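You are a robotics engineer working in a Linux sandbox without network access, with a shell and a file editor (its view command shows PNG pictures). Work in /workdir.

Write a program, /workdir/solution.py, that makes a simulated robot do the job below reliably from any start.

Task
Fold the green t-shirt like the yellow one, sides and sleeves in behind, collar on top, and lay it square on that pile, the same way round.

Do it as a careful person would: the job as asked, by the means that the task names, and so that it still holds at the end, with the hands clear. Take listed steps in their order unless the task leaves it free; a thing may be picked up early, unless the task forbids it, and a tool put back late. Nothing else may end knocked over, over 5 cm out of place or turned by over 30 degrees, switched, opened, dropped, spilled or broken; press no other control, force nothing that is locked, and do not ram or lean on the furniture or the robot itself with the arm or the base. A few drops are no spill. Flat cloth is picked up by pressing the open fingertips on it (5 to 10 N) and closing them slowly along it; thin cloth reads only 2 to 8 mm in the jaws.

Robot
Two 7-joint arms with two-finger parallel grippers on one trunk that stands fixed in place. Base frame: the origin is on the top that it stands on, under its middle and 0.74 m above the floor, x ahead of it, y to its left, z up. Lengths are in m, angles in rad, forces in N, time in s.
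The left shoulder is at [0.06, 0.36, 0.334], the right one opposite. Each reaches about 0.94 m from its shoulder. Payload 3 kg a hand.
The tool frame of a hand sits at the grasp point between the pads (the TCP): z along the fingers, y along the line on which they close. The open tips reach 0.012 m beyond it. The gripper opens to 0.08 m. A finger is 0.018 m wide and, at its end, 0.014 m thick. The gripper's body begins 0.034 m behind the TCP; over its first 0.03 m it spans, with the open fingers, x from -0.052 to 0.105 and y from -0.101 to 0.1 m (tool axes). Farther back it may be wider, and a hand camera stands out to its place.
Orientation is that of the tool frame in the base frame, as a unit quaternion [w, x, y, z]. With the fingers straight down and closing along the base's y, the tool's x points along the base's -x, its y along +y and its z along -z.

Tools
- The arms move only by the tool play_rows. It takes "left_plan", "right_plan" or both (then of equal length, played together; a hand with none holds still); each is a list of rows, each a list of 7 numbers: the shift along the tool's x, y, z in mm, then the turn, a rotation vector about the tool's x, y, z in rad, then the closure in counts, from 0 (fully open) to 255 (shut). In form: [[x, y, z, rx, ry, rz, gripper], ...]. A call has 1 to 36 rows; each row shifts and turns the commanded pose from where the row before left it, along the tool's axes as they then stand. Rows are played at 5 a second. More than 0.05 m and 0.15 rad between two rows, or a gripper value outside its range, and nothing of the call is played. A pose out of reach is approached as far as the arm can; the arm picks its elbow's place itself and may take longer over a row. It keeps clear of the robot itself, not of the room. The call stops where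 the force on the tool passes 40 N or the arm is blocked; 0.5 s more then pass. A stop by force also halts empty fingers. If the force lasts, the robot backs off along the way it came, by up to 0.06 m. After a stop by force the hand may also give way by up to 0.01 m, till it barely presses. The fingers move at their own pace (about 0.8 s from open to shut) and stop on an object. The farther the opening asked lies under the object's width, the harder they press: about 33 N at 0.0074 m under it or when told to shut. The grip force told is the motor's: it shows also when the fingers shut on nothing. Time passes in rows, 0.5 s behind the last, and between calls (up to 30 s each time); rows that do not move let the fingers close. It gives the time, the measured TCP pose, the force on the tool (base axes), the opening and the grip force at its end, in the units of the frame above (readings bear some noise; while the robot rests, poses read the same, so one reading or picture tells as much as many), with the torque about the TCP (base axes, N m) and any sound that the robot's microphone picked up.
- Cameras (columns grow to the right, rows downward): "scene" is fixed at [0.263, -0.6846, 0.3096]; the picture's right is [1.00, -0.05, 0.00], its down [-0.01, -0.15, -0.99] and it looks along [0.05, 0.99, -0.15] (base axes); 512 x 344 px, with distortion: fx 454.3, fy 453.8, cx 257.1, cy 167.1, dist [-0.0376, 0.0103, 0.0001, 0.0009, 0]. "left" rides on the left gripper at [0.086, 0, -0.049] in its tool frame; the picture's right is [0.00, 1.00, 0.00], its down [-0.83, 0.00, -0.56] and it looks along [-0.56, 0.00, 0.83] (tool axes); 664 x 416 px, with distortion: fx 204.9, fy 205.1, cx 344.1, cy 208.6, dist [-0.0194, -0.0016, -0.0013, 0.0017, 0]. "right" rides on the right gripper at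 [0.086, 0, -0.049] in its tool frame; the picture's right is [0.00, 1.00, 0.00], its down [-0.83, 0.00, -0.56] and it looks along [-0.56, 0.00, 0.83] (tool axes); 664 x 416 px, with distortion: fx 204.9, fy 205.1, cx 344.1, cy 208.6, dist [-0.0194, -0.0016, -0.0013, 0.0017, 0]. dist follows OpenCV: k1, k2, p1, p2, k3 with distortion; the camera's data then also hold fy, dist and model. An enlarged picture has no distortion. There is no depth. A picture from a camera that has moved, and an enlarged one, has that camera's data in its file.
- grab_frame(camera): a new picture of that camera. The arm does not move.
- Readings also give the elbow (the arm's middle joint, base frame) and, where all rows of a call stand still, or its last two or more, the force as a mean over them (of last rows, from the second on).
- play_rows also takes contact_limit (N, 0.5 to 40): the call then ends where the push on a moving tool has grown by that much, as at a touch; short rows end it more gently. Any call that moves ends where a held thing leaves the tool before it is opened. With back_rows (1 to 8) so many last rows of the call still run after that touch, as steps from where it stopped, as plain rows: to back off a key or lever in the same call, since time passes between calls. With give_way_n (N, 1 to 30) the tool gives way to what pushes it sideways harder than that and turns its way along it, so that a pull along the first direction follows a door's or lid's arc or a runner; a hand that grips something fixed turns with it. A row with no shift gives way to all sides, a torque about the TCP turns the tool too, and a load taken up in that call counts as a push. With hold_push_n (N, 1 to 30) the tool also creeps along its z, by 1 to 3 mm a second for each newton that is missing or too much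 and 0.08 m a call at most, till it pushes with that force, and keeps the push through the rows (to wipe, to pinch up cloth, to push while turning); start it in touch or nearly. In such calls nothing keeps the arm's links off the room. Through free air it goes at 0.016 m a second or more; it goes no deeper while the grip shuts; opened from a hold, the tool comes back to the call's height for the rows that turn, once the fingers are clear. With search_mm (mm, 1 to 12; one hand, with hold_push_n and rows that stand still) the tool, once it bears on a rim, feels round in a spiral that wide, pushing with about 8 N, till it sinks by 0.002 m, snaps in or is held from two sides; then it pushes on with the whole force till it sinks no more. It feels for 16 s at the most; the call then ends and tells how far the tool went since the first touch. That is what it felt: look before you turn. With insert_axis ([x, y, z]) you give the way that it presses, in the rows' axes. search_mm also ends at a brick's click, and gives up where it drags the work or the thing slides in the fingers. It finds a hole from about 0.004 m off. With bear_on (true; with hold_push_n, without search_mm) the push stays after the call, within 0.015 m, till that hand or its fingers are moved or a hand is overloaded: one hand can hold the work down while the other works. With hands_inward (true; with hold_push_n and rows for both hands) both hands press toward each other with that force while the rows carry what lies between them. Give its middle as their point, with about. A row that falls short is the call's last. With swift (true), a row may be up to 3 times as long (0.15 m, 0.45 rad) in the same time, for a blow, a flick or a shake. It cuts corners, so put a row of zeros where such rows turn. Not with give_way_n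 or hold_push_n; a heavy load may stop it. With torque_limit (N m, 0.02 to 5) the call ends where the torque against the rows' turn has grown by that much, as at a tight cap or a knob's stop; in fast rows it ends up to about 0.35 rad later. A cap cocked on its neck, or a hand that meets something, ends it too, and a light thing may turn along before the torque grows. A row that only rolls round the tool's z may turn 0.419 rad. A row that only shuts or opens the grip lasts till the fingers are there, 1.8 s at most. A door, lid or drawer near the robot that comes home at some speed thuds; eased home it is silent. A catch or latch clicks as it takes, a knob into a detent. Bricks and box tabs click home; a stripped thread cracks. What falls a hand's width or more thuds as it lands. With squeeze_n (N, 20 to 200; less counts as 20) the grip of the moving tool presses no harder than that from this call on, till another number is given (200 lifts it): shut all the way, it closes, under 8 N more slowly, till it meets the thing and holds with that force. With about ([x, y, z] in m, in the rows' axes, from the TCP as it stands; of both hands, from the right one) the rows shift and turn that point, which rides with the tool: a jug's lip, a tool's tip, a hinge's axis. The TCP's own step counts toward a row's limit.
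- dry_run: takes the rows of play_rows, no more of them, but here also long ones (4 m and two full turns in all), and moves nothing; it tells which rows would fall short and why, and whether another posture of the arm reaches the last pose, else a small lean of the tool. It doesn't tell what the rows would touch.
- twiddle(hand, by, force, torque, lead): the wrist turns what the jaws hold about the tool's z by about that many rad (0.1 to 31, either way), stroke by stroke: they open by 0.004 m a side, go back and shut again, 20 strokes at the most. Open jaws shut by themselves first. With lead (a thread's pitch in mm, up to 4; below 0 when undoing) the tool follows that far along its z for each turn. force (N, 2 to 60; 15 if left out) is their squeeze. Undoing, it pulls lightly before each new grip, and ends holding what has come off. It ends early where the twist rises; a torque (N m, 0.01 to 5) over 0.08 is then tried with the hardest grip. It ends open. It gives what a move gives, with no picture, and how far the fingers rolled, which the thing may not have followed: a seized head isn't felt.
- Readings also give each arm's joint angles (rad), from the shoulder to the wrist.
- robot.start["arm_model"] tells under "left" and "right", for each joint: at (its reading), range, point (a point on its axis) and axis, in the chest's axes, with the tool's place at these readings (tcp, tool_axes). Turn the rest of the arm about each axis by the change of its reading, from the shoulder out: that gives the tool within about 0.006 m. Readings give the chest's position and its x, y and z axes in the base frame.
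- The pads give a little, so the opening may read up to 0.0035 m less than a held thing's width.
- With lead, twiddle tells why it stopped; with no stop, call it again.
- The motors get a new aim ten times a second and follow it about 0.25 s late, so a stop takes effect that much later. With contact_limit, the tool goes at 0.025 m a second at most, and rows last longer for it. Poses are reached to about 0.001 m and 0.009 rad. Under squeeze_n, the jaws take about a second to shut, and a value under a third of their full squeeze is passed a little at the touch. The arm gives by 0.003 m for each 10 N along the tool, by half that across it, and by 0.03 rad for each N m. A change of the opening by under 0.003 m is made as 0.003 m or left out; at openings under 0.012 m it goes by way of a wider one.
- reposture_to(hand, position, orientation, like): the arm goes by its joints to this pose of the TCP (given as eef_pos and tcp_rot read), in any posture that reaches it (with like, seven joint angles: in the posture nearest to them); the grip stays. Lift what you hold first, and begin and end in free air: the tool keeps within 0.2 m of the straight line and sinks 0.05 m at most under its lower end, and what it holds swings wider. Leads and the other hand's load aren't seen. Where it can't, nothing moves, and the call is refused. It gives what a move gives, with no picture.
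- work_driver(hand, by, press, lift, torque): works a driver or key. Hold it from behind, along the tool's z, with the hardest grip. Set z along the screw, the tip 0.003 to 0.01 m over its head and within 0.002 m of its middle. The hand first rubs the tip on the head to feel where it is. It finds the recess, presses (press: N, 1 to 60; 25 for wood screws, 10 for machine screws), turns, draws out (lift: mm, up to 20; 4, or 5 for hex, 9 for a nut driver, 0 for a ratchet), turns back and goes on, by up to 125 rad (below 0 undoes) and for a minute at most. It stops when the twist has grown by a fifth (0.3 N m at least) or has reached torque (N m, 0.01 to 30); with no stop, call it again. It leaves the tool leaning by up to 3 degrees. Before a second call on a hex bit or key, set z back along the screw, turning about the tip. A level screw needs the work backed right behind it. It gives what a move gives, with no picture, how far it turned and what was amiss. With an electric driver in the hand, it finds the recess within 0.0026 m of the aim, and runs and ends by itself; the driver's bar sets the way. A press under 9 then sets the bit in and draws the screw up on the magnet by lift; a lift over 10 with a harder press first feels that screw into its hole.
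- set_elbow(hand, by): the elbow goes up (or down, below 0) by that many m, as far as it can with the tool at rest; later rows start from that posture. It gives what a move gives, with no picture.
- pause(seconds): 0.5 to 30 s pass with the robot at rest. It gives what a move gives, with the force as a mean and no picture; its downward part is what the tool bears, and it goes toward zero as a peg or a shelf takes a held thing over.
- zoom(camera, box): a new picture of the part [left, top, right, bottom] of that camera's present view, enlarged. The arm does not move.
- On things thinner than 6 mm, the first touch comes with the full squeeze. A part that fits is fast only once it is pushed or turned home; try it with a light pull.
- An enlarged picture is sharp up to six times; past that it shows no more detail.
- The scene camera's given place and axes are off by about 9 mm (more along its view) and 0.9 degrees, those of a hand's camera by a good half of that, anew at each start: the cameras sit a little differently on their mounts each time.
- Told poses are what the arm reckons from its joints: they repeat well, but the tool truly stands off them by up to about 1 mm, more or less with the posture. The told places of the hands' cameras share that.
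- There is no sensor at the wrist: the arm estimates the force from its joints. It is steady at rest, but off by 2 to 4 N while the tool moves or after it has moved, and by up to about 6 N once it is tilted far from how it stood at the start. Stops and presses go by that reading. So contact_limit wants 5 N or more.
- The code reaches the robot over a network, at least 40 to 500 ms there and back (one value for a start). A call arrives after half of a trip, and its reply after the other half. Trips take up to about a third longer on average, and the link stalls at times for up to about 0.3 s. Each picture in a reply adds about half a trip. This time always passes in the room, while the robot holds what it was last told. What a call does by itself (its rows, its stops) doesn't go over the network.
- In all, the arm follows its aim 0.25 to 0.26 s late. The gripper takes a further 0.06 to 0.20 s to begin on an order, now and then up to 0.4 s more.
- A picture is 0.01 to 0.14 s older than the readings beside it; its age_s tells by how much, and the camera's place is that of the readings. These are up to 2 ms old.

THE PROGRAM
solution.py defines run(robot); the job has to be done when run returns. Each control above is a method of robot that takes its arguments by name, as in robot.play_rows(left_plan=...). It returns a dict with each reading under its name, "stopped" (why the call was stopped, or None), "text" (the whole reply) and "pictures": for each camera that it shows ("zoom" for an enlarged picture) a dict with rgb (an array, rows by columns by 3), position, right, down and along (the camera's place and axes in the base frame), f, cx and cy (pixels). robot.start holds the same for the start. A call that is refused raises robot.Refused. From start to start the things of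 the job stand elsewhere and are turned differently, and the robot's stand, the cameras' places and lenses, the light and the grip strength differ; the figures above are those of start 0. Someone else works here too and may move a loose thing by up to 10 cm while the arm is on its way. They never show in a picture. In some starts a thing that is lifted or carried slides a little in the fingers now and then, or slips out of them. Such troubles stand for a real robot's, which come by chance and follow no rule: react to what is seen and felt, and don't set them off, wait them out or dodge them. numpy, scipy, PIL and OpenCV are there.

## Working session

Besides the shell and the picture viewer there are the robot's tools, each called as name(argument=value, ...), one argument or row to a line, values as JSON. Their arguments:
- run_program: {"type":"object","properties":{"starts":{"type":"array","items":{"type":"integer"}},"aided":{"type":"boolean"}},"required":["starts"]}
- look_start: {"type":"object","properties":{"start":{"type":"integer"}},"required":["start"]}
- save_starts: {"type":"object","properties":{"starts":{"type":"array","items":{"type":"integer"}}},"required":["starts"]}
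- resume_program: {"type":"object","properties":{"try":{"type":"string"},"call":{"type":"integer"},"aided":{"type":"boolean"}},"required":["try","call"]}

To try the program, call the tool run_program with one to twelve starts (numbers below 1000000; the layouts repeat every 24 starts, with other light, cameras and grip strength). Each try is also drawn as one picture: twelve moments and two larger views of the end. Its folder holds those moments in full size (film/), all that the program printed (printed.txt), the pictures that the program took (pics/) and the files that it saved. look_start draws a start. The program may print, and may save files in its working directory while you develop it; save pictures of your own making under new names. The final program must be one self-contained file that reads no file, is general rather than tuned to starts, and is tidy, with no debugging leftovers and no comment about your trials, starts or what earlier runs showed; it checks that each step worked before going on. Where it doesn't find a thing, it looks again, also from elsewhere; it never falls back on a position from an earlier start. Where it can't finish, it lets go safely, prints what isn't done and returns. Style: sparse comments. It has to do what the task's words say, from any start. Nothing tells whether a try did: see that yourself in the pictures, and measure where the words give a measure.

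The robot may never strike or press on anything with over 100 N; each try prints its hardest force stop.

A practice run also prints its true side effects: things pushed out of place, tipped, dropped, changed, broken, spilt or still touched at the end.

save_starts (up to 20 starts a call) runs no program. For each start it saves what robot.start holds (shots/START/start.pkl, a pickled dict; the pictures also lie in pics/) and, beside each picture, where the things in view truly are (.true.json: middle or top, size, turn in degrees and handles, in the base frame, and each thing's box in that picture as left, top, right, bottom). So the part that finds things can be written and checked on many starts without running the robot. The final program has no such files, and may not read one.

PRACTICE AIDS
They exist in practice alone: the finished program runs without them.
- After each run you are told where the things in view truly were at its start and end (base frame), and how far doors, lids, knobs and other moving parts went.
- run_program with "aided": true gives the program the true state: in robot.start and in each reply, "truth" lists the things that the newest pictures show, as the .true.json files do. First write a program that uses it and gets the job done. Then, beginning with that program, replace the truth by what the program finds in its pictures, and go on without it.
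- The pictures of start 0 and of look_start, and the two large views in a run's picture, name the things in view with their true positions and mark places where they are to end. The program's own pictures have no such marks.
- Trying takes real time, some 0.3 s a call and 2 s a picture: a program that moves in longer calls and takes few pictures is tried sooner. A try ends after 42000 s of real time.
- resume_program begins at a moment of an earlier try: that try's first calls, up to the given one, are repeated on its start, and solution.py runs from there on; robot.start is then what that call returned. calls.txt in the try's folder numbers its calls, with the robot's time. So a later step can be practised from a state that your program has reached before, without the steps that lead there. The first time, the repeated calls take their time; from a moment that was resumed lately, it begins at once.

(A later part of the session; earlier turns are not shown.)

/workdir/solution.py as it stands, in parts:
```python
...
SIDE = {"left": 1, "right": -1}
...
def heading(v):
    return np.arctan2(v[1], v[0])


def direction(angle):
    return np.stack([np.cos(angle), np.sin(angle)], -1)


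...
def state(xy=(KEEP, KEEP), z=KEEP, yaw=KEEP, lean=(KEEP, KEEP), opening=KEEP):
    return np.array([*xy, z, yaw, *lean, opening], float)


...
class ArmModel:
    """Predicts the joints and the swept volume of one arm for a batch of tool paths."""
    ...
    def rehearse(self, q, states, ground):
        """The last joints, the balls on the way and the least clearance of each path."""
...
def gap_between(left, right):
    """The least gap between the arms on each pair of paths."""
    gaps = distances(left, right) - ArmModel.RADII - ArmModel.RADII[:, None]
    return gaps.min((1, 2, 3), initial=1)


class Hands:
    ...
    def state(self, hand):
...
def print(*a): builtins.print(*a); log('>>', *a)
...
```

```bash
cd /workdir; cat dev/new/b_see.py; cat dev/new/z_dbg.py; cat dev/mocks.sh
```

```text
# ---------------------------------------------------------------- seeing

CELL = 0.002
MAP_ORIGIN = np.array([-0.04, -0.66])
MAP_SHAPE = (360, 720)

# The right half of the flat shirt, in its own frame.
TOP_LINE = np.array([[0, 0.013], [0.03, 0.011], [0.05, 0], [0.06, 0.012], [0.131, 0.042]])
SIDE_LINE = np.array([[0.157, 0.2], [0.155, 0.415]])
HEM_LINE = np.array([[0.155, 0.415], [0, 0.415]])
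SLEEVE_ROOM = np.array([[0.19, 0.045], [0.25, 0.11], [0.245, 0.19], [0.2, 0.25], [0.157, 0.25]])
LENGTH = HEM_LINE[0, 1]
PRINT_BASE, PRINT_SIZE, PRINT_BAND = 0.2, np.array([0.0535, 0.074]), (0.42, 0.8)
PRINT_MIDDLE = 0.17
PRINT_AREA = np.pi / 2 * PRINT_SIZE.prod() * (PRINT_BAND[1] ** 2 - PRINT_BAND[0] ** 2)


def to_table(cells):
    return MAP_ORIGIN + np.asarray(cells) * CELL


def cell_index(xy, origin=MAP_ORIGIN, shape=MAP_SHAPE):
    cells = np.round((np.asarray(xy) - origin) / CELL).astype(int)
    return np.clip(cells[..., 0], 0, shape[0] - 1), np.clip(cells[..., 1], 0, shape[1] - 1)


MAP_POINTS = to_table(np.indices(MAP_SHAPE).transpose(1, 2, 0))


def project(picture, points):
    d = points - picture["position"]
    depth = np.maximum(d @ picture["along"], 1e-3)
    x, y = d @ picture["right"] / depth, d @ picture["down"] / depth
    if "dist" in picture:
        k1, k2, p1, p2, k3 = picture["dist"]
        r2 = np.minimum(x * x + y * y, 6.0)
        k = 1 + r2 * (k1 + r2 * (k2 + r2 * k3))
        x, y = (x * k + 2 * p1 * x * y + p2 * (r2 + 2 * x * x),
                y * k + p1 * (r2 + 2 * y * y) + 2 * p2 * x * y)
    return np.stack([picture["f"] * x + picture["cx"],
                     picture.get("fy", picture["f"]) * y + picture["cy"]], -1)


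def plan_view(picture, height):
    """The picture as a map of the level plane at that height."""
    uv = project(picture, np.dstack([MAP_POINTS, np.full(MAP_SHAPE, height)])).astype(np.float32)
    return cv2.remap(picture["rgb"], uv[..., 0], uv[..., 1], cv2.INTER_LINEAR)


def colours(rgb):
    """Masks of what is green, what is red or yellow, and what is yellow."""
    r, g, b = cv2.GaussianBlur(rgb.astype(np.float32), (0, 0), 0.7).transpose(2, 0, 1)
    warm = (r > 1.4 * b + 6) & (r > 0.9 * g)
    return (g > 1.15 * r + 2) & (g > b + 2), warm, warm & (g > 1.25 * b) & (g > 0.55 * r)


def largest(mask):
    labels, count = ndimage.label(ndimage.binary_closing(mask))
    if not count:
        return mask
    return ndimage.binary_fill_holes(labels == 1 + np.argmax(np.bincount(labels.ravel())[1:]))


def distance_to(mask):
    return CELL * cv2.distanceTransform((~mask).astype(np.uint8), cv2.DIST_L2, 5)


def some(points, count):
    return points[np.linspace(0, len(points) - 1, min(count, len(points))).astype(int)]


class Shape:
    """A patch on the map, with its outline and that outline's outward normals."""

    def __init__(self, mask):
        self.mask = mask
        self.points = MAP_POINTS[mask]
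        self.area = len(self.points) * CELL ** 2
        self.centre = self.points.mean(0)
        self.depth = distance_to(~mask)
        contours = cv2.findContours(mask.astype(np.uint8), cv2.RETR_EXTERNAL, cv2.CHAIN_APPROX_NONE)[0]
        cells = max(contours, key=len)[:, 0, ::-1]
        slope = np.gradient(ndimage.gaussian_filter(mask.astype(np.float32), 2.5))
        self.normals = heading([-s[tuple(cells.T)] for s in slope])
        self.outline = to_table(cells) + 0.5 * CELL * direction(self.normals)

    def farthest(self, xy):
        return self.outline[np.argmax(np.linalg.norm(self.outline - xy, axis=1))]

    def extreme(self, way):
        return self.outline[np.argmax(self.outline @ way)]

    def inward(self, tip):
        return unit(self.points[np.linalg.norm(self.points - tip, axis=1) < 0.06].mean(0) - tip)

    def inside(self, xy, depth, front):
        """The point nearest to xy that lies that deep in the patch and on the table."""
        room = MAP_POINTS[(self.depth >= min(depth, self.depth.max())) & (MAP_POINTS[..., 0] < front)]
        if not len(room):
            raise Trouble("the cloth is not on the table")
        return room[np.argmin(np.linalg.norm(room - xy, axis=1))]

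    def notch(self, tip):
        """How deeply the outline is notched near a tip, as it is at a sleeve but not at the hem."""
        near = self.outline[np.linalg.norm(self.outline - tip, axis=1) < 0.19].astype(np.float32)
        hull = cv2.convexHull(near)
        close = near[np.linalg.norm(near - tip, axis=1) < 0.12]
        return max(cv2.pointPolygonTest(hull, tuple(map(float, p)), True) for p in close)

    def box(self):
        """The middle, the side direction nearest to x, and the size along and across that."""
        corners = cv2.boxPoints(cv2.minAreaRect(self.outline.astype(np.float32)))
        angle = wrap(heading(corners[1] - corners[0]), np.pi / 2)
        for _ in range(3):
            off = wrap(self.normals - angle, np.pi / 2)
            angle += np.mean(off[np.abs(off) < 0.15]) if np.any(np.abs(off) < 0.15) else 0
        frame = Frame([0, 0], angle)
        low, high = np.percentile(frame.local(self.outline), [3, 97], axis=0)
        return frame.table((low + high) / 2), angle, (high - low)[::-1]


class Shirt(Shape):
    """The green shirt in one picture; its print shows only on the front."""

    def __init__(self, rgb, pile=None):
        green, warm, _ = colours(rgb)
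        body = largest(green)
        if body.sum() * CELL ** 2 < 0.008:
            raise Trouble("the green shirt is not in view")
        warm &= body if pile is None else body | (pile.distance(MAP_POINTS) > 0.03) & (distance_to(body) < 0.02)
        super().__init__(largest(body | warm))
        self.print = MAP_POINTS[warm & self.mask]
        self.print_share = len(self.print) * CELL ** 2 / PRINT_AREA


class Pile:
    """The folded shirts: their frame starts in the middle of the collar's edge."""

    def __init__(self, rgb, height):
        mask = largest(colours(rgb)[2])
        if mask.sum() * CELL ** 2 < 0.02:
            raise Trouble("the yellow shirt is not in view")
        shape = Shape(mask)
        self.height = height
        self.centre, angle, size = shape.box()
        if size[1] > size[0]:
            angle, size = angle + np.pi / 2, size[::-1]
        self.length, self.width = size
        # The shoulders slope, so the collar's end fills less of the rectangle.
        v = Frame(self.centre, angle).local(shape.points)[:, 1]
        if np.sum(v < 0.015 - self.length / 2) > np.sum(v > self.length / 2 - 0.015):
            angle = wrap(angle + np.pi)
        self.frame = Frame(self.centre - direction(angle) * self.length / 2, angle)

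    def distance(self, xy):
        beyond = np.abs(self.frame.local(xy) - [0, self.length / 2]) - [self.width / 2, self.length / 2]
        return np.maximum(beyond[..., 0], beyond[..., 1])

    def ground(self, xy):
        return self.height * (self.distance(xy) < 0.025)


def front_edge(rgb):
    """The x at which the table ends: the first straight change of colour right across the map."""
    seen = rgb.any(-1)
    change = np.abs(cv2.Sobel(cv2.GaussianBlur(rgb.astype(np.float32), (0, 0), 1), -1, 0, 1)).sum(-1)
    rows = [i for i in range(MAP_SHAPE[0] - 6) if MAP_POINTS[i, 0, 0] > 0.4 and seen[i + 6].sum() > 100]
    strength = [np.median(change[i, seen[i + 6]]) for i in rows]
    return MAP_POINTS[rows[np.argmax(strength)] if max(strength) > 40 else rows[-1], 0, 0]


def mirrored(half):
    return np.r_[half, half[::-1] * [-1, 1]]


def edge_samples(line):
    """Points along both halves of an edge, with their outward normals."""
    rows = []
    for a, b in zip(line, line[1:]):
        count = int(np.ceil(np.linalg.norm(b - a) / 0.016))
        for point in a + (b - a) * (np.arange(count)[:, None] + 0.5) / count:
            normal = np.arctan2(b[1] - a[1], a[0] - b[0])
            rows += [[*point, normal], [-point[0], point[1], -normal]]
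    return np.array(rows)


class Pattern:
    """The flat shirt's edges, and maps of the distance to its area and to its print."""

    ORIGIN, SHAPE = np.array([-0.36, -0.12]), (360, 330)

    def __init__(self):
        parts = {"top": TOP_LINE, "sides": SIDE_LINE, "hem": HEM_LINE}
        samples = {name: edge_samples(line) for name, line in parts.items()}
        self.edges = np.concatenate(list(samples.values()))
        self.part = np.concatenate([[name] * len(s) for name, s in samples.items()])
        uv = self.ORIGIN + np.indices(self.SHAPE).transpose(1, 2, 0) * CELL
        self.outside = distance_to(self.filled(np.r_[TOP_LINE, SLEEVE_ROOM, HEM_LINE]))
        radius = np.linalg.norm((uv - [0, PRINT_BASE]) / PRINT_SIZE, axis=-1)
        self.off_print = distance_to(
            (radius > PRINT_BAND[0]) & (radius < PRINT_BAND[1]) & (uv[..., 1] < PRINT_BASE))

    def filled(self, half):
        corners = np.round((mirrored(half) - self.ORIGIN) / CELL)[:, ::-1].astype(np.int32)
        return cv2.fillPoly(np.zeros(self.SHAPE, np.uint8), [corners], 1) > 0

    def read(self, field, uv):
        return field[cell_index(uv, self.ORIGIN, self.SHAPE)]


PATTERN = Pattern()


class Fit:
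    """Where the flat shirt's pattern agrees best with the outline and the print."""

    BINS = 16

    def __init__(self, shirt, angle=None):
        self.shirt = shirt
        self.near_edge = np.empty((self.BINS, *MAP_SHAPE), np.float32)
        for k in range(self.BINS):
            alike = np.abs(wrap(shirt.normals - 2 * np.pi * k / self.BINS)) < 0.5
            mask = np.zeros(MAP_SHAPE, bool)
            mask[cell_index(shirt.outline[alike])] = True
            self.near_edge[k] = np.minimum(distance_to(mask), 1)
        # A pose: where the patch's centre lies in the shirt's frame, and that frame's angle.
        self.quality, pose = self.best_pose() if angle is None else (0, np.array([0, 0.11, angle]))
        self.frame = Frame(Frame(shirt.centre, pose[2]).table(-pose[:2]), pose[2])
        support = self.support(pose[None], 0.014)[0]
        self.top, self.sides, self.hem = (support[PATTERN.part == p].mean() for p in ("top", "sides", "hem"))
        self.collar = self.align_to_collar() if shirt.print_share > 0.7 else 0

    def best_pose(self):
        poses = self.grid([0, 0.2, 0], [0.09, 0.108, np.pi], [11, 13, 61])
        scores = self.score(poses, 0.018)
        rivals = []
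        for _ in range(6):
            pose = poses[np.argmax(scores)]
            scores[np.all(np.abs(wrap(poses - pose)) < [0.04, 0.04, 0.3], 1)] = -np.inf
            for span, reach in ((0.018, 0.012), (0.006, 0.009)):
                close = self.grid(pose, [span, span, 5 * span], [7, 7, 7])
                fine = self.score(close, reach)
                pose = close[np.argmax(fine)]
            rivals.append((fine.max(), pose))
        return max(rivals, key=lambda r: r[0])

    def align_to_collar(self):
        """Runs the frame from the collar through the print; tells how well the collar shows."""
        middle = self.shirt.print.mean(0)
        turns, lengths = np.meshgrid(np.linspace(-0.35, 0.35, 71), PRINT_MIDDLE + np.linspace(-0.024, 0.016, 21))
        angles = self.frame.angle + turns.ravel()
        origins = middle - lengths.reshape(-1, 1) * direction(angles)
        offsets = self.shirt.centre - origins
        poses = np.c_[(offsets * direction(angles + np.pi / 2)).sum(1), (offsets * direction(angles)).sum(1), angles]
        collar = (PATTERN.part == "top") & (np.abs(PATTERN.edges[:, 0]) < 0.08)
        support = self.support(poses, 0.006)[:, collar].mean(1)
        best = np.argmax(support)
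        if support[best] > 0.4:
            self.frame = Frame(origins[best], angles[best])
        return support[best]

    @staticmethod
    def grid(middle, spans, counts):
        axes = [np.linspace(m - s, m + s, n) for m, s, n in zip(middle, spans, counts)]
        return np.stack(np.meshgrid(*axes), -1).reshape(-1, 3)

    def support(self, poses, reach):
        across, along = direction(poses[:, 2:] + np.pi / 2), direction(poses[:, 2:])
        uv = PATTERN.edges[:, :2] - poses[:, None, :2]
        xy = self.shirt.centre + uv[..., :1] * across + uv[..., 1:] * along
        bins = np.round((poses[:, 2:] + PATTERN.edges[:, 2]) * self.BINS / (2 * np.pi)).astype(int)
        return np.exp(-np.square(self.near_edge[(bins % self.BINS, *cell_index(xy))] / reach))

    def stray(self, poses, points, field, reach):
        axes = np.stack([direction(poses[:, 2] + np.pi / 2), direction(poses[:, 2])], -1)
        uv = poses[:, None, :2] + (points - self.shirt.centre) @ axes
        return np.minimum(PATTERN.read(field, uv) / reach, 1).mean(1)

    def score(self, poses, reach):
        score = (self.support(poses, reach).mean(1)
                 - 1.5 * self.stray(poses, some(self.shirt.outline, 70), PATTERN.outside, 0.02 + reach))
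        if self.shirt.print_share > 0.2:
            score += min(self.shirt.print_share, 1) * (
                0.4 - 1.2 * self.stray(poses, some(self.shirt.print, 30), PATTERN.off_print, 0.01 + reach))
        return score

    def span(self, v):
        """The least and greatest u that the cloth covers about v."""
        uv = self.frame.local(self.shirt.points)
        u = uv[np.abs(uv[:, 1] - v) < 0.008, 0]
        return np.percentile(u, [0.5, 99.5]) + [-0.001, 0.001] if len(u) else np.zeros(2)

    def spans(self):
        """Places down the shirt, and how far the cloth reaches to either side at each."""
        stations = np.linspace(0.08, max(self.ends(0)[1] - 0.05, 0.2), 8)
        return stations, np.array([self.span(v) for v in stations]) * [-1, 1]

    def ends(self, u):
        """The least and greatest v that the cloth covers about u."""
        uv = self.frame.local(self.shirt.points)
        v = uv[np.abs(uv[:, 0] - u) < 0.008, 1]
        return np.percentile(v, [0.3, 99.7]) if len(v) else np.zeros(2)


# ---- development only
import os, pickle, time, builtins
np.set_printoptions(precision=3, suppress=True, linewidth=250)
try: START = int(os.getcwd().split('start')[-1].split('_')[0])
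except ValueError: START = 0
_T0 = time.time(); _N = [0]
def log(*a): builtins.print(*a, file=open('log.txt', 'a'), flush=True)
def print(*a): builtins.print(*a); log('>>', *a)
class Spy:
    def __init__(s, robot):
        s._r = robot; s.start = dict(robot.start); s.Refused = robot.Refused
        if 'arm_model' not in s.start or 'scene' not in s.start.get('pictures', {}):
            d = pickle.load(open(f'/workdir/shots/{START % 24}/start.pkl', 'rb')); s.start['arm_model'] = d['arm_model']; s.start['pictures'] = d['pictures']
    def __getattr__(s, name):
        def call(**kw):
            r = getattr(s._r, name)(**kw)
            if name in ('zoom', 'grab_frame'):
                _N[0] += 1; tr = [t for t in r.get('truth') or [] if 'green' in t['name']]
                kind = 'top' if name == 'zoom' else 'scene' if kw['camera'] == 'scene' else 'wide'
                pickle.dump((next(iter(r['pictures'].values())), tr[0] if tr else None), open(f'p{_N[0]:02d}_{kind}.pkl', 'wb'))
                log('pic', _N[0], kind, tr and {k: tr[0].get(k) for k in ('own_corners', 'neck', 'lies_open', 'corners', 'top_z')})
            else:
                hs = [h for h in HANDS if h + '_plan' in kw or kw.get('hand') == h]
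                log(f"  t={r['time']:.1f} real={time.time()-_T0:.0f}", name[:4], 'n=%d' % max([len(v) for k, v in kw.items() if k.endswith('plan')] + [0]), *[k[:4] for k in kw if k in ('hold_push_n', 'contact_limit')],
                    *[f"{h[0]}:{np.array(r[h+'_eef_pos'])} w={r[h+'_grip_width']:.4f} F={np.round(r[h+'_ft_force'],1)} q={np.round(r[h+'_joint angles'],2)}" for h in hs])
                x = [l for l in r['text'].split('\n') if l and not l.startswith(('left_', 'right_', 'left joints', 'right joints', 'chest', 'time')) and (r['stopped'] or not l.startswith('stops so far'))]
                if x: log('    !!', x)
            return r
        return call
_plan = Hands.plan
def plan(s, options, **kw):
    t = time.process_time(); s._best = []
    try: out = _plan(s, options, **kw)
    finally: log('  plan', len(options), 'options cpu %.1f' % (time.process_time() - t), 'best', ['%.1f' % b for b in s._best])
    log('    chose', out[0], 'base %.1f' % options[out[0]][0], 'leans', *[' '.join(h[0] + '%.1f,%.1f' % tuple(st[h][LEAN]) for h in HANDS if h in st) + ' |' for st in out[1]])
    return out
Hands.plan = plan
_search = Hands.search
_steps = [0]
_legs = Hands.legs
def legs(hand, steps, starts):
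    _steps[0] += 0.5
    return _legs(hand, steps, starts)
Hands.legs = staticmethod(legs)
def search(s, *a, **kw):
    _steps[0] = 0; out = _search(s, *a, **kw); s._best.append(out[0] + _steps[0] * (out[1] is None)); return out
Hands.search = search
_fit = Fit.__init__
def fit_init(s, shirt, *a):
    _fit(s, shirt, *a); log('  fit A%.3f p%.2f q%.2f t%.2f s%.2f h%.2f c%.2f' % (shirt.area, shirt.print_share, s.quality, s.top, s.sides, s.hem, s.collar), s.frame.origin, '%.2f' % s.frame.angle, 'len %.3f' % s.ends(0)[1], 'spans', *(s.spans()[1].T * 1000).astype(int))
Fit.__init__ = fit_init
def _trace(cls, name, show):
    f = getattr(cls, name)
    def g(s, *a, **kw):
        out = f(s, *a, **kw); log('  ' + name, *show(s, a, out)); return out
    setattr(cls, name, g)
_trace(Job, 'find_pile', lambda s, a, o: (s.pile.centre, 'a %.3f h %.3f size %.3f %.3f' % (s.pile.frame.angle, s.pile.height, s.pile.length, s.pile.width), 'err', s.camera_error, 'front %.3f' % s.front))
_trace(Job, 'front_faces_robot', lambda s, a, o: (o, 'guess', a[1], 'half %.3f' % a[0].half))
_trace(Job, 'tip_grip', lambda s, a, o: (a[1], o.xy, 'notch %.3f' % a[0].notch(a[1])))
_trace(Job, 'draw_out', lambda s, a, o: (o,))
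_trace(Job, 'open_diagonally', lambda s, a, o: ('%.2f' % o[1], ['%.3f' % o[0].notch(o[0].extreme([0.3, SIDE[h]])) for h in HANDS]))
_run = run
def run(robot):
    _run(Spy(robot))
LAST_START, TIME_LIMIT = 0, 290
#!/bin/bash
# usage: mocks.sh kind:start ...
cd /workdir; export OMP_NUM_THREADS=1
printf '%s\n' "$@" | xargs -P2 -I{} bash -c 'a={}; k=${a%:*}; s=${a#*:}; o=$(python3 dev/mock.py $k $s 2>&1 | sed -e "s/hanging the shirt by its //; s/folding the //; s/ side behind//; s/drawing the shirt out by its //; s/shirt across and onto the //" | uniq -c | sed "s/^ *1 //; s/^ *//" | tr "\n" ";" | cut -c1-600); echo "== $a: $o"; grep -E "find_pile" runs/m_start$s/log.txt | cut -c1-120; echo "   infeasible: $(grep -B1 -E "best \[.10[0-9][0-9].0.\]" runs/m_start$s/log.txt | grep -oE "plan [0-9]+ options.*" | grep 10..\\.0 | sed "s/cpu ...//" | sort | uniq -c | tr "\n" ";") repos $(grep -c repo runs/m_start$s/log.txt)"'
```

```bash
cd /workdir; sed -n 312,348p dev/new/c_job.py; cat dev/mock.py; for s in 9 1 11 0; do echo == $s; grep -E "plan|>>|fit " runs/m_start$s/log.txt | cut -c1-220 | tail -12; done
```

```text
    def front_faces_robot(self, bar, guess):
        """Whether the shirt that hangs from the bar has its print toward the robot."""
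        picture = self.robot.grab_frame(camera="scene")["pictures"]["scene"]
        s, z = np.meshgrid(np.arange(-0.16, 0.16, CELL), np.arange(0.06, 0.38, CELL))
        plane = np.dstack([bar.centre + s[..., None] * direction(bar.turn + np.pi / 2), z])
        uv = project(picture, plane).astype(np.float32)
        green, warm, _ = colours(cv2.remap(picture["rgb"], uv[..., 0], uv[..., 1], cv2.INTER_LINEAR))
        cloth = largest(green)
        from_behind = (picture["position"][:2] - bar.centre) @ direction(bar.turn) < 0
        if np.sum(warm & cloth) * CELL ** 2 > 0.25 * PRINT_AREA:
            return from_behind
        return not from_behind if cloth.mean() > 0.6 else guess

    # ---- opening the shirt out

    def tip_grip(self, shirt, tip, depth=0.035):
        inward = shirt.inward(tip)
        xy = shirt.inside(tip + (depth + 0.008 * self.misses) * inward, 0.014, self.front - 0.03)
        return Grip(xy, heading(inward), 0.7)

    def trail(self, hands, grip, opening, height):
        """Hangs the shirt from one grip and trails it along the table; the hand keeps hold."""
        options, takers = [], []
        for hand in hands:
            side = SIDE[hand]
            for cost, yaw in yaws_for(hand, grip, 0):
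                def at(y, z, pace):
                    return step({hand: leaning(state((0.38, self.middle + side * y), z, -0.5 * side, (0, 0), 0))}, pace)

                up = state(0.8 * grip.xy + 0.2 * self.hub, 0.15, yaw, (0, 0), 0)
                options.append((cost, self.approach({hand: grip}, {hand: yaw}, opening, height, [OTHER[hand]]) + [
                    step({hand: leaning(up)}), at(-0.12, 0.5, 0.3), at(-0.23, 0.51, STEADY), step({}, rows=2),
                    at(0.02, 0.26, 0.28), at(0.26, 0.05, 0.28)]))
                takers.append(hand)
        index, steps = self.hands.plan(options)
        self.go(steps[:3])
import sys,os,pickle,importlib.util,time
import numpy as np,cv2
from scipy.spatial.transform import Rotation as Rot
class Static:
    def __init__(s,seed):
        s.poly=np.array([[0.19,0.2],[0.49,0.2],[0.49,-0.08],[0.55,-0.07],[0.58,-0.17],[0.49,-0.21],[0.19,-0.21],[0.10,-0.17],[0.13,-0.07],[0.19,-0.08]])
    def advance(s,dt,tools): pass
    def width(s,h): return 0.004
    def floor(s,p,R,w): return 0.004
    def force(s,h): return np.zeros(3)
    def draw(s,im,proj): cv2.fillPoly(im,[proj(np.c_[s.poly,np.full(len(s.poly),0.004)]).astype(np.int32)],(45,125,65))
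    def truth(s): return {'name':'green t-shirt','own_corners':[[*s.poly[i],0] for i in(0,1,4,7)],'neck':[0.34,-0.22,0],'lies_open':1}
def pile_y(start): return 0.535 if start%24==7 else 0.335 if start%24 in(9,11,13,17,21) else 0.435
class Refused(Exception): pass
def tostate(S,p,R):
    up=R.apply([0,0,-1]); lean=np.arccos(np.clip(up[2],-1,1))*S.unit(up[:2]); u=Rot.from_rotvec([lean[1],-lean[0],0])*R
    return np.r_[p,S.heading(u.apply([-1,0,0])),lean,0]
class Mock:
    Refused=Refused
    def __init__(s,S,start,cloth):
        s.S=S; d=pickle.load(open(f'/workdir/shots/{start%24}/start.pkl','rb')); s.d=d; s.cloth=cloth
        s.M={h:S.ArmModel(d['arm_model'][h],np.array(d['chest position']),S.SIDE[h]) for h in S.HANDS}
        s.q={h:np.array(d[h+'_joint angles']) for h in S.HANDS}; s.w={h:0.08 for h in S.HANDS}; s.t=0; s.np=0
        if os.environ.get('STATE'):
            r=pickle.load(open(os.environ['STATE'],'rb'))
            for h in S.HANDS:
                s.q[h]=np.array(r[h+'_joint angles']); s.w[h]=r[h+'_grip_width']
        s.dy=pile_y(start)-0.435; s.err=np.random.default_rng(start).normal(size=3)*[0.005,0.005,0.008]; s.cpu=time.process_time(); s.pressed=set()
        s.start=dict(s.read(),arm_model=d['arm_model']); s.start['pictures']={c:s.render(c) for c in('scene','left','right')}
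    def pose(s,h):
        p,R,_,_=s.M[h].forward(s.q[h][None]); return p[0],Rot.from_matrix(R[0])
    def read(s,stopped=None):
        r={'time':s.t,'stopped':stopped,'text':stopped or '','pictures':{},'chest position':s.d['chest position'],'truth':[s.cloth.truth()]}
        for h in s.q:
            p,R=s.pose(h); r[h+'_eef_pos']=p.tolist(); r[h+'_tcp_rot']=np.roll(R.as_quat(),1).tolist(); r[h+'_joint angles']=s.q[h].tolist()
            r[h+'_grip_width']=max(s.w[h],s.cloth.width(h)) if s.w[h]<0.002 else s.w[h]; r[h+'_grasp_force']=25 if s.w[h]<0.002 else 0; r[h+'_ft_force']=(s.cloth.force(h)+[0,0,7.0*(h in s.pressed)]).tolist()
        return r
    def tick(s,dt):
        s.t+=dt; s.cloth.advance(dt,{h:(*s.pose(h),s.w[h]) for h in s.q})
    def goto(s,h,p,R): s.q[h]=s.M[h].follow(s.q[h][None],tostate(s.S,p,R)[None,None])[0,-1]
    def play_rows(s,left_plan=None,right_plan=None,swift=False,hold_push_n=None,contact_limit=None,**kw):
        plans={h:np.array(p) for h,p in(('left',left_plan),('right',right_plan)) if p is not None}
        n={len(p) for p in plans.values()}; assert len(n)==1; n=n.pop(); assert 1<=n<=36
        assert not(swift and hold_push_n)
        k=3 if swift else 1
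        for p in plans.values():
            assert np.linalg.norm(p[:,:3],axis=1).max()<=50*k+1e-6 and np.linalg.norm(p[:,3:6],axis=1).max()<=0.15*k+1e-6 and p[:,6].min()>=0 and p[:,6].max()<=255
        cur={h:s.pose(h) for h in plans}; stopped=None
        s.pressed=set(plans) if hold_push_n else set()
        if hold_push_n:
            for h in plans:
                p,R=cur[h]; z=R.apply([0,0,1]); drop=min(0.08,(p[2]-0.012-s.cloth.floor(p,R,s.w[h]))/-z[2]); cur[h]=(p+z*drop,R); s.goto(h,*cur[h])
            s.tick(1.0)
        f0={h:s.cloth.force(h) for h in plans}
        for i in range(n):
            sub=max(2,int(max(np.linalg.norm(p[i,:3]) for p in plans.values())/2.5)) if contact_limit else 2
            for j in range(1,sub+1):
                for h,p in plans.items():
                    s.goto(h,cur[h][0]+cur[h][1].apply(p[i,:3])/1000*j/sub,cur[h][1]*Rot.from_rotvec(p[i,3:6]*j/sub))
                    s.w[h]+=np.clip(0.08*(1-p[i,6]/255)-s.w[h],-0.01,0.01)
                s.tick(0.1)
                if contact_limit and any(np.linalg.norm(s.cloth.force(h)-f0[h])>contact_limit for h in plans): stopped='touch'; break
            if stopped: break
            for h,p in plans.items(): cur[h]=(cur[h][0]+cur[h][1].apply(p[i,:3])/1000,cur[h][1]*Rot.from_rotvec(p[i,3:6]))
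        for j in range(8):
            for h,p in plans.items(): s.w[h]+=np.clip(0.08*(1-p[i,6]/255)-s.w[h],-0.01,0.01)
            s.tick(0.1)
        return s.read(stopped)
    def pause(s,seconds): s.tick(seconds); return s.read()
    def reposture_to(s,hand,position,orientation,like=None):
        if like is not None: s.q[hand]=np.array(like,float)
        for k in range(10): s.goto(hand,np.array(position),Rot.from_quat(np.roll(orientation,-1)))
        s.tick(3); return s.read()
    def render(s,c,box=None):
        pic={k:v for k,v in s.d['pictures'][c].items() if k not in('dist','fy','rgb')}; H,W=s.d['pictures'][c]['rgb'].shape[:2]
        if c!='scene':
            p,R=s.pose(c); pic.update(position=p+R.apply([0.086,0,-0.049]),right=R.apply([0,1,0]),down=R.apply([-0.8287,0,-0.5597]),along=R.apply([-0.5597,0,0.8287]))
        if box is not None:
            k=min(W/(box[2]-box[0]),H/(box[3]-box[1])); cx,cy=(box[0]+box[2])/2,(box[1]+box[3])/2
            pic.update(f=pic['f']*k,cx=W/2+(pic['cx']-cx)*k,cy=H/2+(pic['cy']-cy)*k)
        told=dict(pic)
        if c=='left': pic['position']=pic['position']+s.err[0]*pic['right']+s.err[1]*pic["down"]+s.err[2]*pic["along"]
        im=np.full((H,W,3),(190,180,175),np.uint8); proj=lambda P:s.S.project(pic,np.asarray(P,float))
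        def rect(x0,x1,y0,y1,z,col):
            v,u=np.indices((H,W)); d=((u-pic['cx'])/pic['f'])[...,None]*pic['right']+((v-pic['cy'])/pic['f'])[...,None]*pic['down']+pic['along']
            t=(z-pic['position'][2])/np.minimum(d[...,2],-1e-6); P=pic['position']+d*t[...,None]
            im[(P[...,0]>x0)&(P[...,0]<x1)&(P[...,1]>y0+s.dy)&(P[...,1]<y1+s.dy)]=col
        rect(-0.2,0.52,-0.73,0.81,0,(112,88,150)); rect(0.205,0.434,0.348,0.537,0.02,(170,160,150)); rect(0.217,0.434,0.34,0.529,0.042,(205,150,50))
        rect(0.205,0.22,0.38,0.39,0.042,(170,120,40)); rect(0.205,0.22,0.48,0.49,0.042,(170,120,40)); rect(0.25,0.27,0.39,0.48,0.042,(170,120,40))
        s.cloth.draw(im,proj,pic) if hasattr(s.cloth,'x') else s.cloth.draw(im,proj)
        told['rgb']=im; return told
    def grab_frame(s,camera,box=None):
        s.tick(0.4); r=s.read(); p=s.render(camera,box); r['pictures']={camera if box is None else 'zoom':p}
        s.np+=1; os.makedirs('pics',exist_ok=True); cv2.imwrite(f'pics/{s.np:03d}_{camera}.png',p['rgb'][:,:,::-1]); return r
    def zoom(s,camera,box): return s.grab_frame(camera,box)
if __name__=='__main__':
    import shutil
    for start in map(int,sys.argv[2:]):
        d=f'/workdir/runs/m_start{start}'; shutil.rmtree(d,ignore_errors=True); os.makedirs(d); os.chdir(d)
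        sp=importlib.util.spec_from_file_location('sol','/workdir/solution.py'); S=importlib.util.module_from_spec(sp); sp.loader.exec_module(S)
        if sys.argv[1]=='static': cloth=Static(start)
        else:
            sys.path.insert(0,'/workdir/dev'); import cloth as C; cloth=C.Cloth(start,sys.argv[1],(0.32,pile_y(start)))
        m=Mock(S,start,cloth); t=time.time(); S.run(m); print('start',start,'sim %.0f real %.0f'%(m.t,time.time()-t),cloth.report() if hasattr(cloth,'report') else '')
== 9
  plan 5 options cpu 0.0 best ['0.0']
>> folding the shirt across and onto the pile
  plan 32 options cpu 0.4 best ['1002.0', '1002.0', '1002.0', '1002.0']
>> setback: the arms cannot get there
  plan 5 options cpu 0.0 best ['0.0']
  fit A0.063 p0.94 q0.59 t0.61 s0.00 h0.36 c0.82 [0.405 0.191] -1.57 len 0.403 spans [ 78  82  82  84  89  94  98 101] [75 73 73 73 73 71 73 73]
  plan 5 options cpu 0.0 best ['0.0']
>> folding the shirt across and onto the pile
  plan 32 options cpu 0.4 best ['1002.0', '1002.0', '1002.0', '1002.0']
>> setback: the arms cannot get there
  plan 5 options cpu 0.0 best ['0.1']
>> not done: the shirt is not folded and not on the pile
== 1
  plan 5 options cpu 0.0 best ['0.0']
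>> folding the shirt across and onto the pile
  plan 32 options cpu 0.4 best ['1002.0', '1002.0', '1002.0', '1002.0']
>> setback: the arms cannot get there
  plan 5 options cpu 0.0 best ['0.0']
  fit A0.062 p0.96 q0.56 t0.59 s0.00 h0.20 c0.81 [ 0.411 -0.21 ] 1.59 len 0.366 spans [71 70 70 71 72 72 73 76] [80 83 85 88 91 92 95 98]
  plan 5 options cpu 0.0 best ['0.0']
>> folding the shirt across and onto the pile
  plan 32 options cpu 0.4 best ['1002.0', '1002.0', '1002.0', '1002.0']
>> setback: the arms cannot get there
  plan 5 options cpu 0.0 best ['0.1']
>> not done: the shirt is not folded and not on the pile
== 11
  plan 4 options cpu 0.1 best ['1005.0']
>> setback: the arms cannot get there
  fit A0.094 p0.96 q0.87 t0.65 s0.49 h0.64 c0.95 [ 0.41  -0.234] 1.59 len 0.402 spans [71 72 72 72 74 72 77 77] [186 211 211 193 156 157 158 158]
>> folding the second side behind
  plan 4 options cpu 0.1 best ['1005.0']
>> setback: the arms cannot get there
  fit A0.094 p0.96 q0.87 t0.65 s0.49 h0.64 c0.95 [ 0.41  -0.234] 1.59 len 0.402 spans [71 72 72 72 74 72 77 77] [186 211 211 193 156 157 158 158]
>> folding the second side behind
  plan 4 options cpu 0.1 best ['1005.0']
>> setback: the arms cannot get there
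  plan 5 options cpu 0.0 best ['0.1']
>> not done: the shirt is not folded and not on the pile
== 0
  plan 5 options cpu 0.0 best ['0.1']
  plan 6 options cpu 0.2 best ['0.5']
  plan 5 options cpu 0.0 best ['0.1']
  plan 6 options cpu 0.0 best ['4.1']
  plan 4 options cpu 0.3 best ['2.3']
  plan 5 options cpu 0.1 best ['0.0']
  fit A0.054 p0.37 q0.26 t0.31 s0.34 h0.09 c0.00 [ 0.34  -0.189] 0.99 len 0.189 spans [88 68 53 41 26 14  1 -9] [135 159 183 199 195 187 182 175]
>> hanging the shirt by its top
  plan 25 options cpu 0.4 best ['1.0']
  plan 12 options cpu 0.4 best ['2.2']
  plan 5 options cpu 0.0 best ['1.7']
>> not done: the shirt is not folded and not on the pile
```

```bash
cd /workdir; cat > tmp/gap1.py <<'E'
import sys,pickle,numpy as np,importlib.util,os
os.chdir('/workdir/tmp')
sp=importlib.util.spec_from_file_location('sol','/workdir/solution.py'); S=importlib.util.module_from_spec(sp); sp.loader.exec_module(S)
d=pickle.load(open('/workdir/shots/1/start.pkl','rb'))
M={h:S.ArmModel(d['arm_model'][h],np.array(d['chest position']),S.SIDE[h]) for h in S.HANDS}
def pose(h,st):
    m=M[h]; way=np.linspace(S.state(m.tcp[:2],m.tcp[2],0,(0,0),0),st,12)
    q,b,mg=m.rehearse(m.zero[None],way[None],lambda xy:0.0)
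    q,b,mg=m.rehearse(q,st[None,None],lambda xy:0.0)
    return q[0],b[:,-1:],mg[0]
for name,c,ang in (('strip along y',np.array([0.41,0.0]),0.0),('pile',np.array([0.41,0.435]),np.pi/2)):
  for sep in (0.07,0.08,0.09,0.11):
    for sw in ((1,-1) if ang==0 else (1,)):
      out=[]
      for lean in (0,0.12,0.25,0.35,0.42,0.5):
        ax=sw*S.direction(ang)
        best=None
        for kl in (-1,0,1):
          for kr in (-1,0,1):
            r={}
            for h,k in (('left',kl),('right',kr)):
                o=S.SIDE[h]*ax
                yaw=S.heading(-o)+2*np.pi*k   # tool x = -dir(yaw): camera outward
                if abs(yaw)>4.8: r=None;break
                r[h]=pose(h,S.state(c+o*sep/2,0.03,yaw,lean*o,0))+(yaw,)
            if r is None: continue
            g=S.gap_between(r['left'][1],r['right'][1])[0]
            sc=min(g,r['left'][2].min(),r['right'][2].min())
            if best is None or sc>best[0]: best=(sc,g,r['left'][2].argmin(),r['left'][2].min(),r['right'][2].argmin(),r['right'][2].min(),r['left'][3],r['right'][3])
        out.append('%.2f: g%.3f L%d %.3f R%d %.3f'%((lean,)+best[1:6]))
      print(name,sep,sw,'yaw %.1f %.1f'%best[6:],' | '.join(out))
E
python3 tmp/gap1.py; grep -B3 -A12 "across and onto" runs/018_start1/log.txt | cut -c1-330
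```

```text
strip along y 0.07 1 yaw -3.1 0.0 0.00: g-0.057 L0 0.050 R0 0.050 | 0.12: g-0.060 L1 -0.003 R0 0.050 | 0.25: g-0.042 L0 0.050 R1 0.033 | 0.35: g-0.014 L0 0.050 R1 -0.003 | 0.42: g-0.012 L6 0.036 R1 -0.003 | 0.50: g0.004 L6 0.019 R1 -0.003
strip along y 0.07 -1 yaw 0.0 3.1 0.00: g-0.050 L0 0.050 R0 0.050 | 0.12: g-0.067 L0 0.050 R0 0.050 | 0.25: g-0.038 L1 0.017 R0 0.050 | 0.35: g-0.009 L1 -0.003 R0 0.050 | 0.42: g-0.003 L1 -0.003 R6 0.036 | 0.50: g0.015 L1 -0.003 R6 0.019
strip along y 0.08 1 yaw -3.1 0.0 0.00: g-0.063 L0 0.050 R0 0.050 | 0.12: g-0.055 L1 -0.003 R0 0.050 | 0.25: g-0.034 L0 0.050 R1 0.031 | 0.35: g-0.009 L0 0.050 R1 -0.003 | 0.42: g-0.005 L6 0.036 R1 -0.003 | 0.50: g0.013 L6 0.019 R1 -0.003
strip along y 0.08 -1 yaw 0.0 -3.1 0.00: g-0.055 L0 0.050 R0 0.050 | 0.12: g-0.065 L0 0.050 R0 0.050 | 0.25: g-0.030 L1 0.015 R0 0.050 | 0.35: g-0.005 L1 -0.003 R0 0.050 | 0.42: g0.003 L1 -0.003 R6 0.036 | 0.50: g0.004 L1 -0.003 R1 -0.003
strip along y 0.09 1 yaw -3.1 0.0 0.00: g-0.069 L0 0.050 R0 0.050 | 0.12: g-0.049 L1 -0.003 R0 0.050 | 0.25: g-0.025 L0 0.050 R1 0.028 | 0.35: g-0.004 L0 0.050 R1 -0.003 | 0.42: g0.002 L6 0.036 R1 -0.003 | 0.50: g0.021 L6 0.019 R1 -0.003
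strip along y 0.09 -1 yaw 0.0 -3.1 0.00: g-0.059 L0 0.050 R0 0.050 | 0.12: g-0.058 L0 0.050 R1 -0.003 | 0.25: g-0.022 L1 0.013 R0 0.050 | 0.35: g0.000 L1 -0.003 R0 0.050 | 0.42: g-0.001 L1 -0.003 R1 -0.003 | 0.50: g0.012 L1 -0.003 R1 -0.003
strip along y 0.11 1 yaw -3.1 0.0 0.00: g-0.072 L1 -0.003 R0 0.050 | 0.12: g-0.038 L1 -0.003 R0 0.050 | 0.25: g-0.008 L0 0.050 R1 0.023 | 0.35: g0.008 L0 0.050 R1 -0.003 | 0.42: g0.017 L6 0.036 R1 -0.003 | 0.50: g0.039 L6 0.019 R1 -0.003
strip along y 0.11 -1 yaw 0.0 -3.1 0.00: g-0.062 L0 0.050 R0 0.050 | 0.12: g-0.042 L0 0.050 R1 -0.003 | 0.25: g-0.005 L1 0.008 R0 0.050 | 0.35: g0.011 L1 -0.003 R0 0.050 | 0.42: g0.011 L1 -0.003 R1 -0.003 | 0.50: g0.029 L1 -0.003 R1 -0.003
pile 0.07 1 yaw -1.6 1.6 0.00: g-0.080 L1 0.023 R0 -0.352 | 0.12: g-0.067 L1 0.029 R0 -0.423 | 0.25: g-0.036 L1 0.034 R1 0.029 | 0.35: g-0.008 L1 0.038 R1 0.038 | 0.42: g0.004 L6 0.036 R6 0.036 | 0.50: g0.018 L6 0.019 R6 0.019
pile 0.08 1 yaw -1.6 1.6 0.00: g-0.081 L1 0.023 R0 -0.329 | 0.12: g-0.074 L1 0.029 R0 -0.093 | 0.25: g-0.028 L1 0.035 R1 0.033 | 0.35: g0.002 L1 0.038 R1 0.040 | 0.42: g0.014 L6 0.036 R6 0.036 | 0.50: g0.028 L6 0.019 R6 0.019
pile 0.09 1 yaw -1.6 1.6 0.00: g-0.083 L1 0.024 R0 -0.364 | 0.12: g-0.062 L1 -0.003 R0 -0.036 | 0.25: g-0.020 L1 0.035 R1 0.037 | 0.35: g0.012 L1 0.039 R1 0.043 | 0.42: g0.024 L6 0.036 R6 0.036 | 0.50: g0.038 L6 0.019 R6 0.019
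pile 0.11 1 yaw -1.6 1.6 0.00: g-0.073 L1 0.025 R0 -0.349 | 0.12: g-0.053 L1 -0.003 R1 0.028 | 0.25: g-0.002 L1 0.036 R1 0.043 | 0.35: g0.032 L1 0.040 R1 0.047 | 0.42: g0.044 L6 0.036 R6 0.036 | 0.50: g0.058 L6 0.019 R6 0.019
  t=231.6 real=5829 play n=6 l:[0.394 0.001 0.46 ] w=0.0798 F=[0.7 1.5 1.2] q=[0.1 0.1 0.5 1.6 0.3 1.9 0.7]
pic 14 top {'own_corners': [[0.363, -0.224, 0.002], [0.443, -0.215, 0.005], [0.341, 0.111, 0.001], [0.459, 0.103, 0.005]], 'neck': [0.409, 0.205, 0.002], 'lies_open': 0.5}
  fit A0.074 p1.19 q0.29 t0.64 s0.00 h0.08 c0.90 [0.412 0.214] -1.59 len 0.434 spans [81 83 84 87 91 92 95 97] [82 84 83 84 84 83 84 84]
>> folding the shirt across and onto the pile
  plan 12 options cpu 0.6 best ['1.7']
    chose 0 base 0.0 leans l0.2,0.0 r0.0,0.0 | l0.4,-0.0 r0.0,-0.0 | l0.4,-0.0 r0.0,-0.0 | l0.2,0.0 r-0.2,-0.2 | l0.2,0.0 r-0.2,0.0 | l0.2,0.0 r-0.2,-0.2 | l0.4,0.2 r-0.1,-0.2 | l0.5,0.4 r-0.0,-0.1 |  | l0.5,0.4 r-0.0,-0.1 | l0.4,0.2 r-0.1,-0.2 | l0.3,0.1 r-0.1,-0.3 |
  t=237.8 real=5871 play n=18 l:[ 0.482 -0.009  0.026] w=0.0500 F=[1.2 0.8 1.8] q=[ 0.2  0.8  0.5  1.9 -0.2  0.9 -2.4] r:[ 0.336 -0.007  0.027] w=0.0504 F=[-0.6 -0.6  0.1] q=[ 0.4  0.4  0.4  2.5 -0.6  0.3  1.3]
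  t=239.8 real=5925 play n=7 hold l:[ 0.479 -0.01   0.017] w=0.0500 F=[1.  1.8 3.3] q=[ 0.2  0.8  0.5  1.9 -0.2  0.9 -2.4] r:[ 0.337 -0.007  0.017] w=0.0504 F=[ 0.  -0.8  4.4] q=[ 0.5  0.5  0.3  2.5 -0.6  0.3  1.4]
  t=241.3 real=5962 play n=4 hold l:[ 0.478 -0.01   0.017] w=0.0500 F=[2.4 1.9 7.5] q=[ 0.2  0.8  0.5  1.9 -0.2  0.9 -2.4] r:[ 0.337 -0.007  0.017] w=0.0504 F=[-0.6 -0.7  6.4] q=[ 0.5  0.5  0.3  2.5 -0.6  0.2  1.4]
  t=249.5 real=6188 play n=7 hold l:[ 0.478 -0.01   0.017] w=0.0063 F=[2.9 0.3 7.6] q=[ 0.2  0.8  0.5  1.9 -0.2  0.9 -2.4] r:[ 0.337 -0.007  0.017] w=0.0084 F=[-0.2  0.2  7.6] q=[ 0.5  0.5  0.3  2.5 -0.6  0.2  1.4]
  t=257.8 real=6409 play n=36 l:[0.271 0.504 0.225] w=0.0048 F=[ 0.8 -0.3  2. ] q=[-0.1 -0.4 -0.5  2.7 -0.1  1.4 -2. ] r:[0.276 0.363 0.226] w=0.0076 F=[-1.3 -1.4  0.1] q=[ 1.1  0.7  0.2  1.4 -0.2  1.  -0.2]
  t=260.4 real=6513 play n=9 l:[0.409 0.509 0.073] w=0.0048 F=[0.4 0.4 0. ] q=[-0.   0.2 -0.4  2.5  0.1  0.8 -2. ] r:[0.415 0.369 0.074] w=0.0076 F=[-0.6 -1.1  0.2] q=[ 1.   1.   0.1  1.2 -0.2  0.6 -0.4]
  t=262.3 real=6571 play n=4 l:[0.428 0.51  0.124] w=0.0298 F=[ 0.4 -0.1  1.6] q=[ 0.   0.1 -0.4  2.5  0.1  0.9 -2. ] r:[0.434 0.369 0.124] w=0.0296 F=[-1.6 -0.9 -1.9] q=[ 1.   1.   0.2  1.2 -0.2  0.6 -0.4]
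  plan 5 options cpu 0.1 best ['0.2']
    chose 0 base 0.0 leans l0.6,0.0 r0.2,0.0 |  |
  t=266.2 real=6583 play n=12 l:[0.365 0.434 0.504] w=0.0800 F=[0.3 2.1 0.6] q=[-0.  -0.4 -0.1  2.  -0.1  2.1 -0.1] r:[ 0.459 -0.491  0.328] w=0.0296 F=[-0.3  0.6 -0.6] q=[-0.  -0.2 -0.3  2.3 -0.1  1.3 -0.6]
```

```bash
cd /workdir; cat dev/ends.py | head -40; ls runs | grep 018 | tr '\n' ' '; python3 dev/ends.py 018 $(ls runs | grep 018 | sed 's/018_start//' | sort -n | tr '\n' ' ')
```

```text
import sys,glob,cv2,numpy as np,pickle
sys.path.insert(0,'/workdir/dev')
from fits import *
# usage: ends.py RUN starts  -> last top picture + last scene film frame
run=sys.argv[1]; ims=[]
for s in sys.argv[2].split(','):
    d=f'/workdir/runs/{run}_start{s}'; fs=sorted(glob.glob(d+'/p*_top.pkl'))
    p,t=pickle.load(open(fs[-1],'rb')); c=np.array(p['position'][:2]); k=0.00085
    X,Y=np.meshgrid(c[0]+np.arange(-0.16,0.16,k),c[1]+np.arange(-0.16,0.16,k),indexing='ij')
    uv=project(p,np.dstack([X,Y,0*X+0.05])).astype(np.float32); im=cv2.remap(p['rgb'],uv[...,0],uv[...,1],cv2.INTER_CUBIC)[:,:,::-1].copy()
    cv2.rectangle(im,(int((0.16-0.0945)/k),int((0.16-0.117)/k)),(int((0.16+0.0945)/k),int((0.16+0.112)/k)),(255,255,255),1); cv2.putText(im,s,(4,18),0,0.6,(255,255,255),2); ims.append(im)
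sheet(ims,min(4,len(ims)))
018_start0 018_start1 018_start10 018_start11 018_start14 018_start2 018_start22 018_start3 018_start4 018_start5 018_start7 018_start9 
```

View /workdir/tmp/a.png

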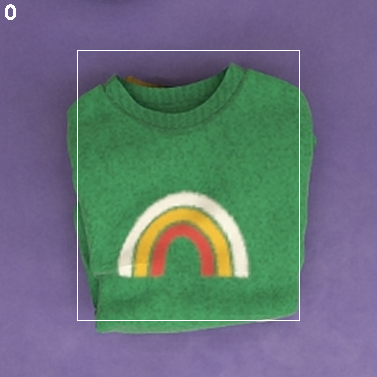

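```bash
cd /workdir; python3 dev/ends.py 018 0,1,2,3,4,5,7,9,10,11,14,22
```

```text
(no output)
```

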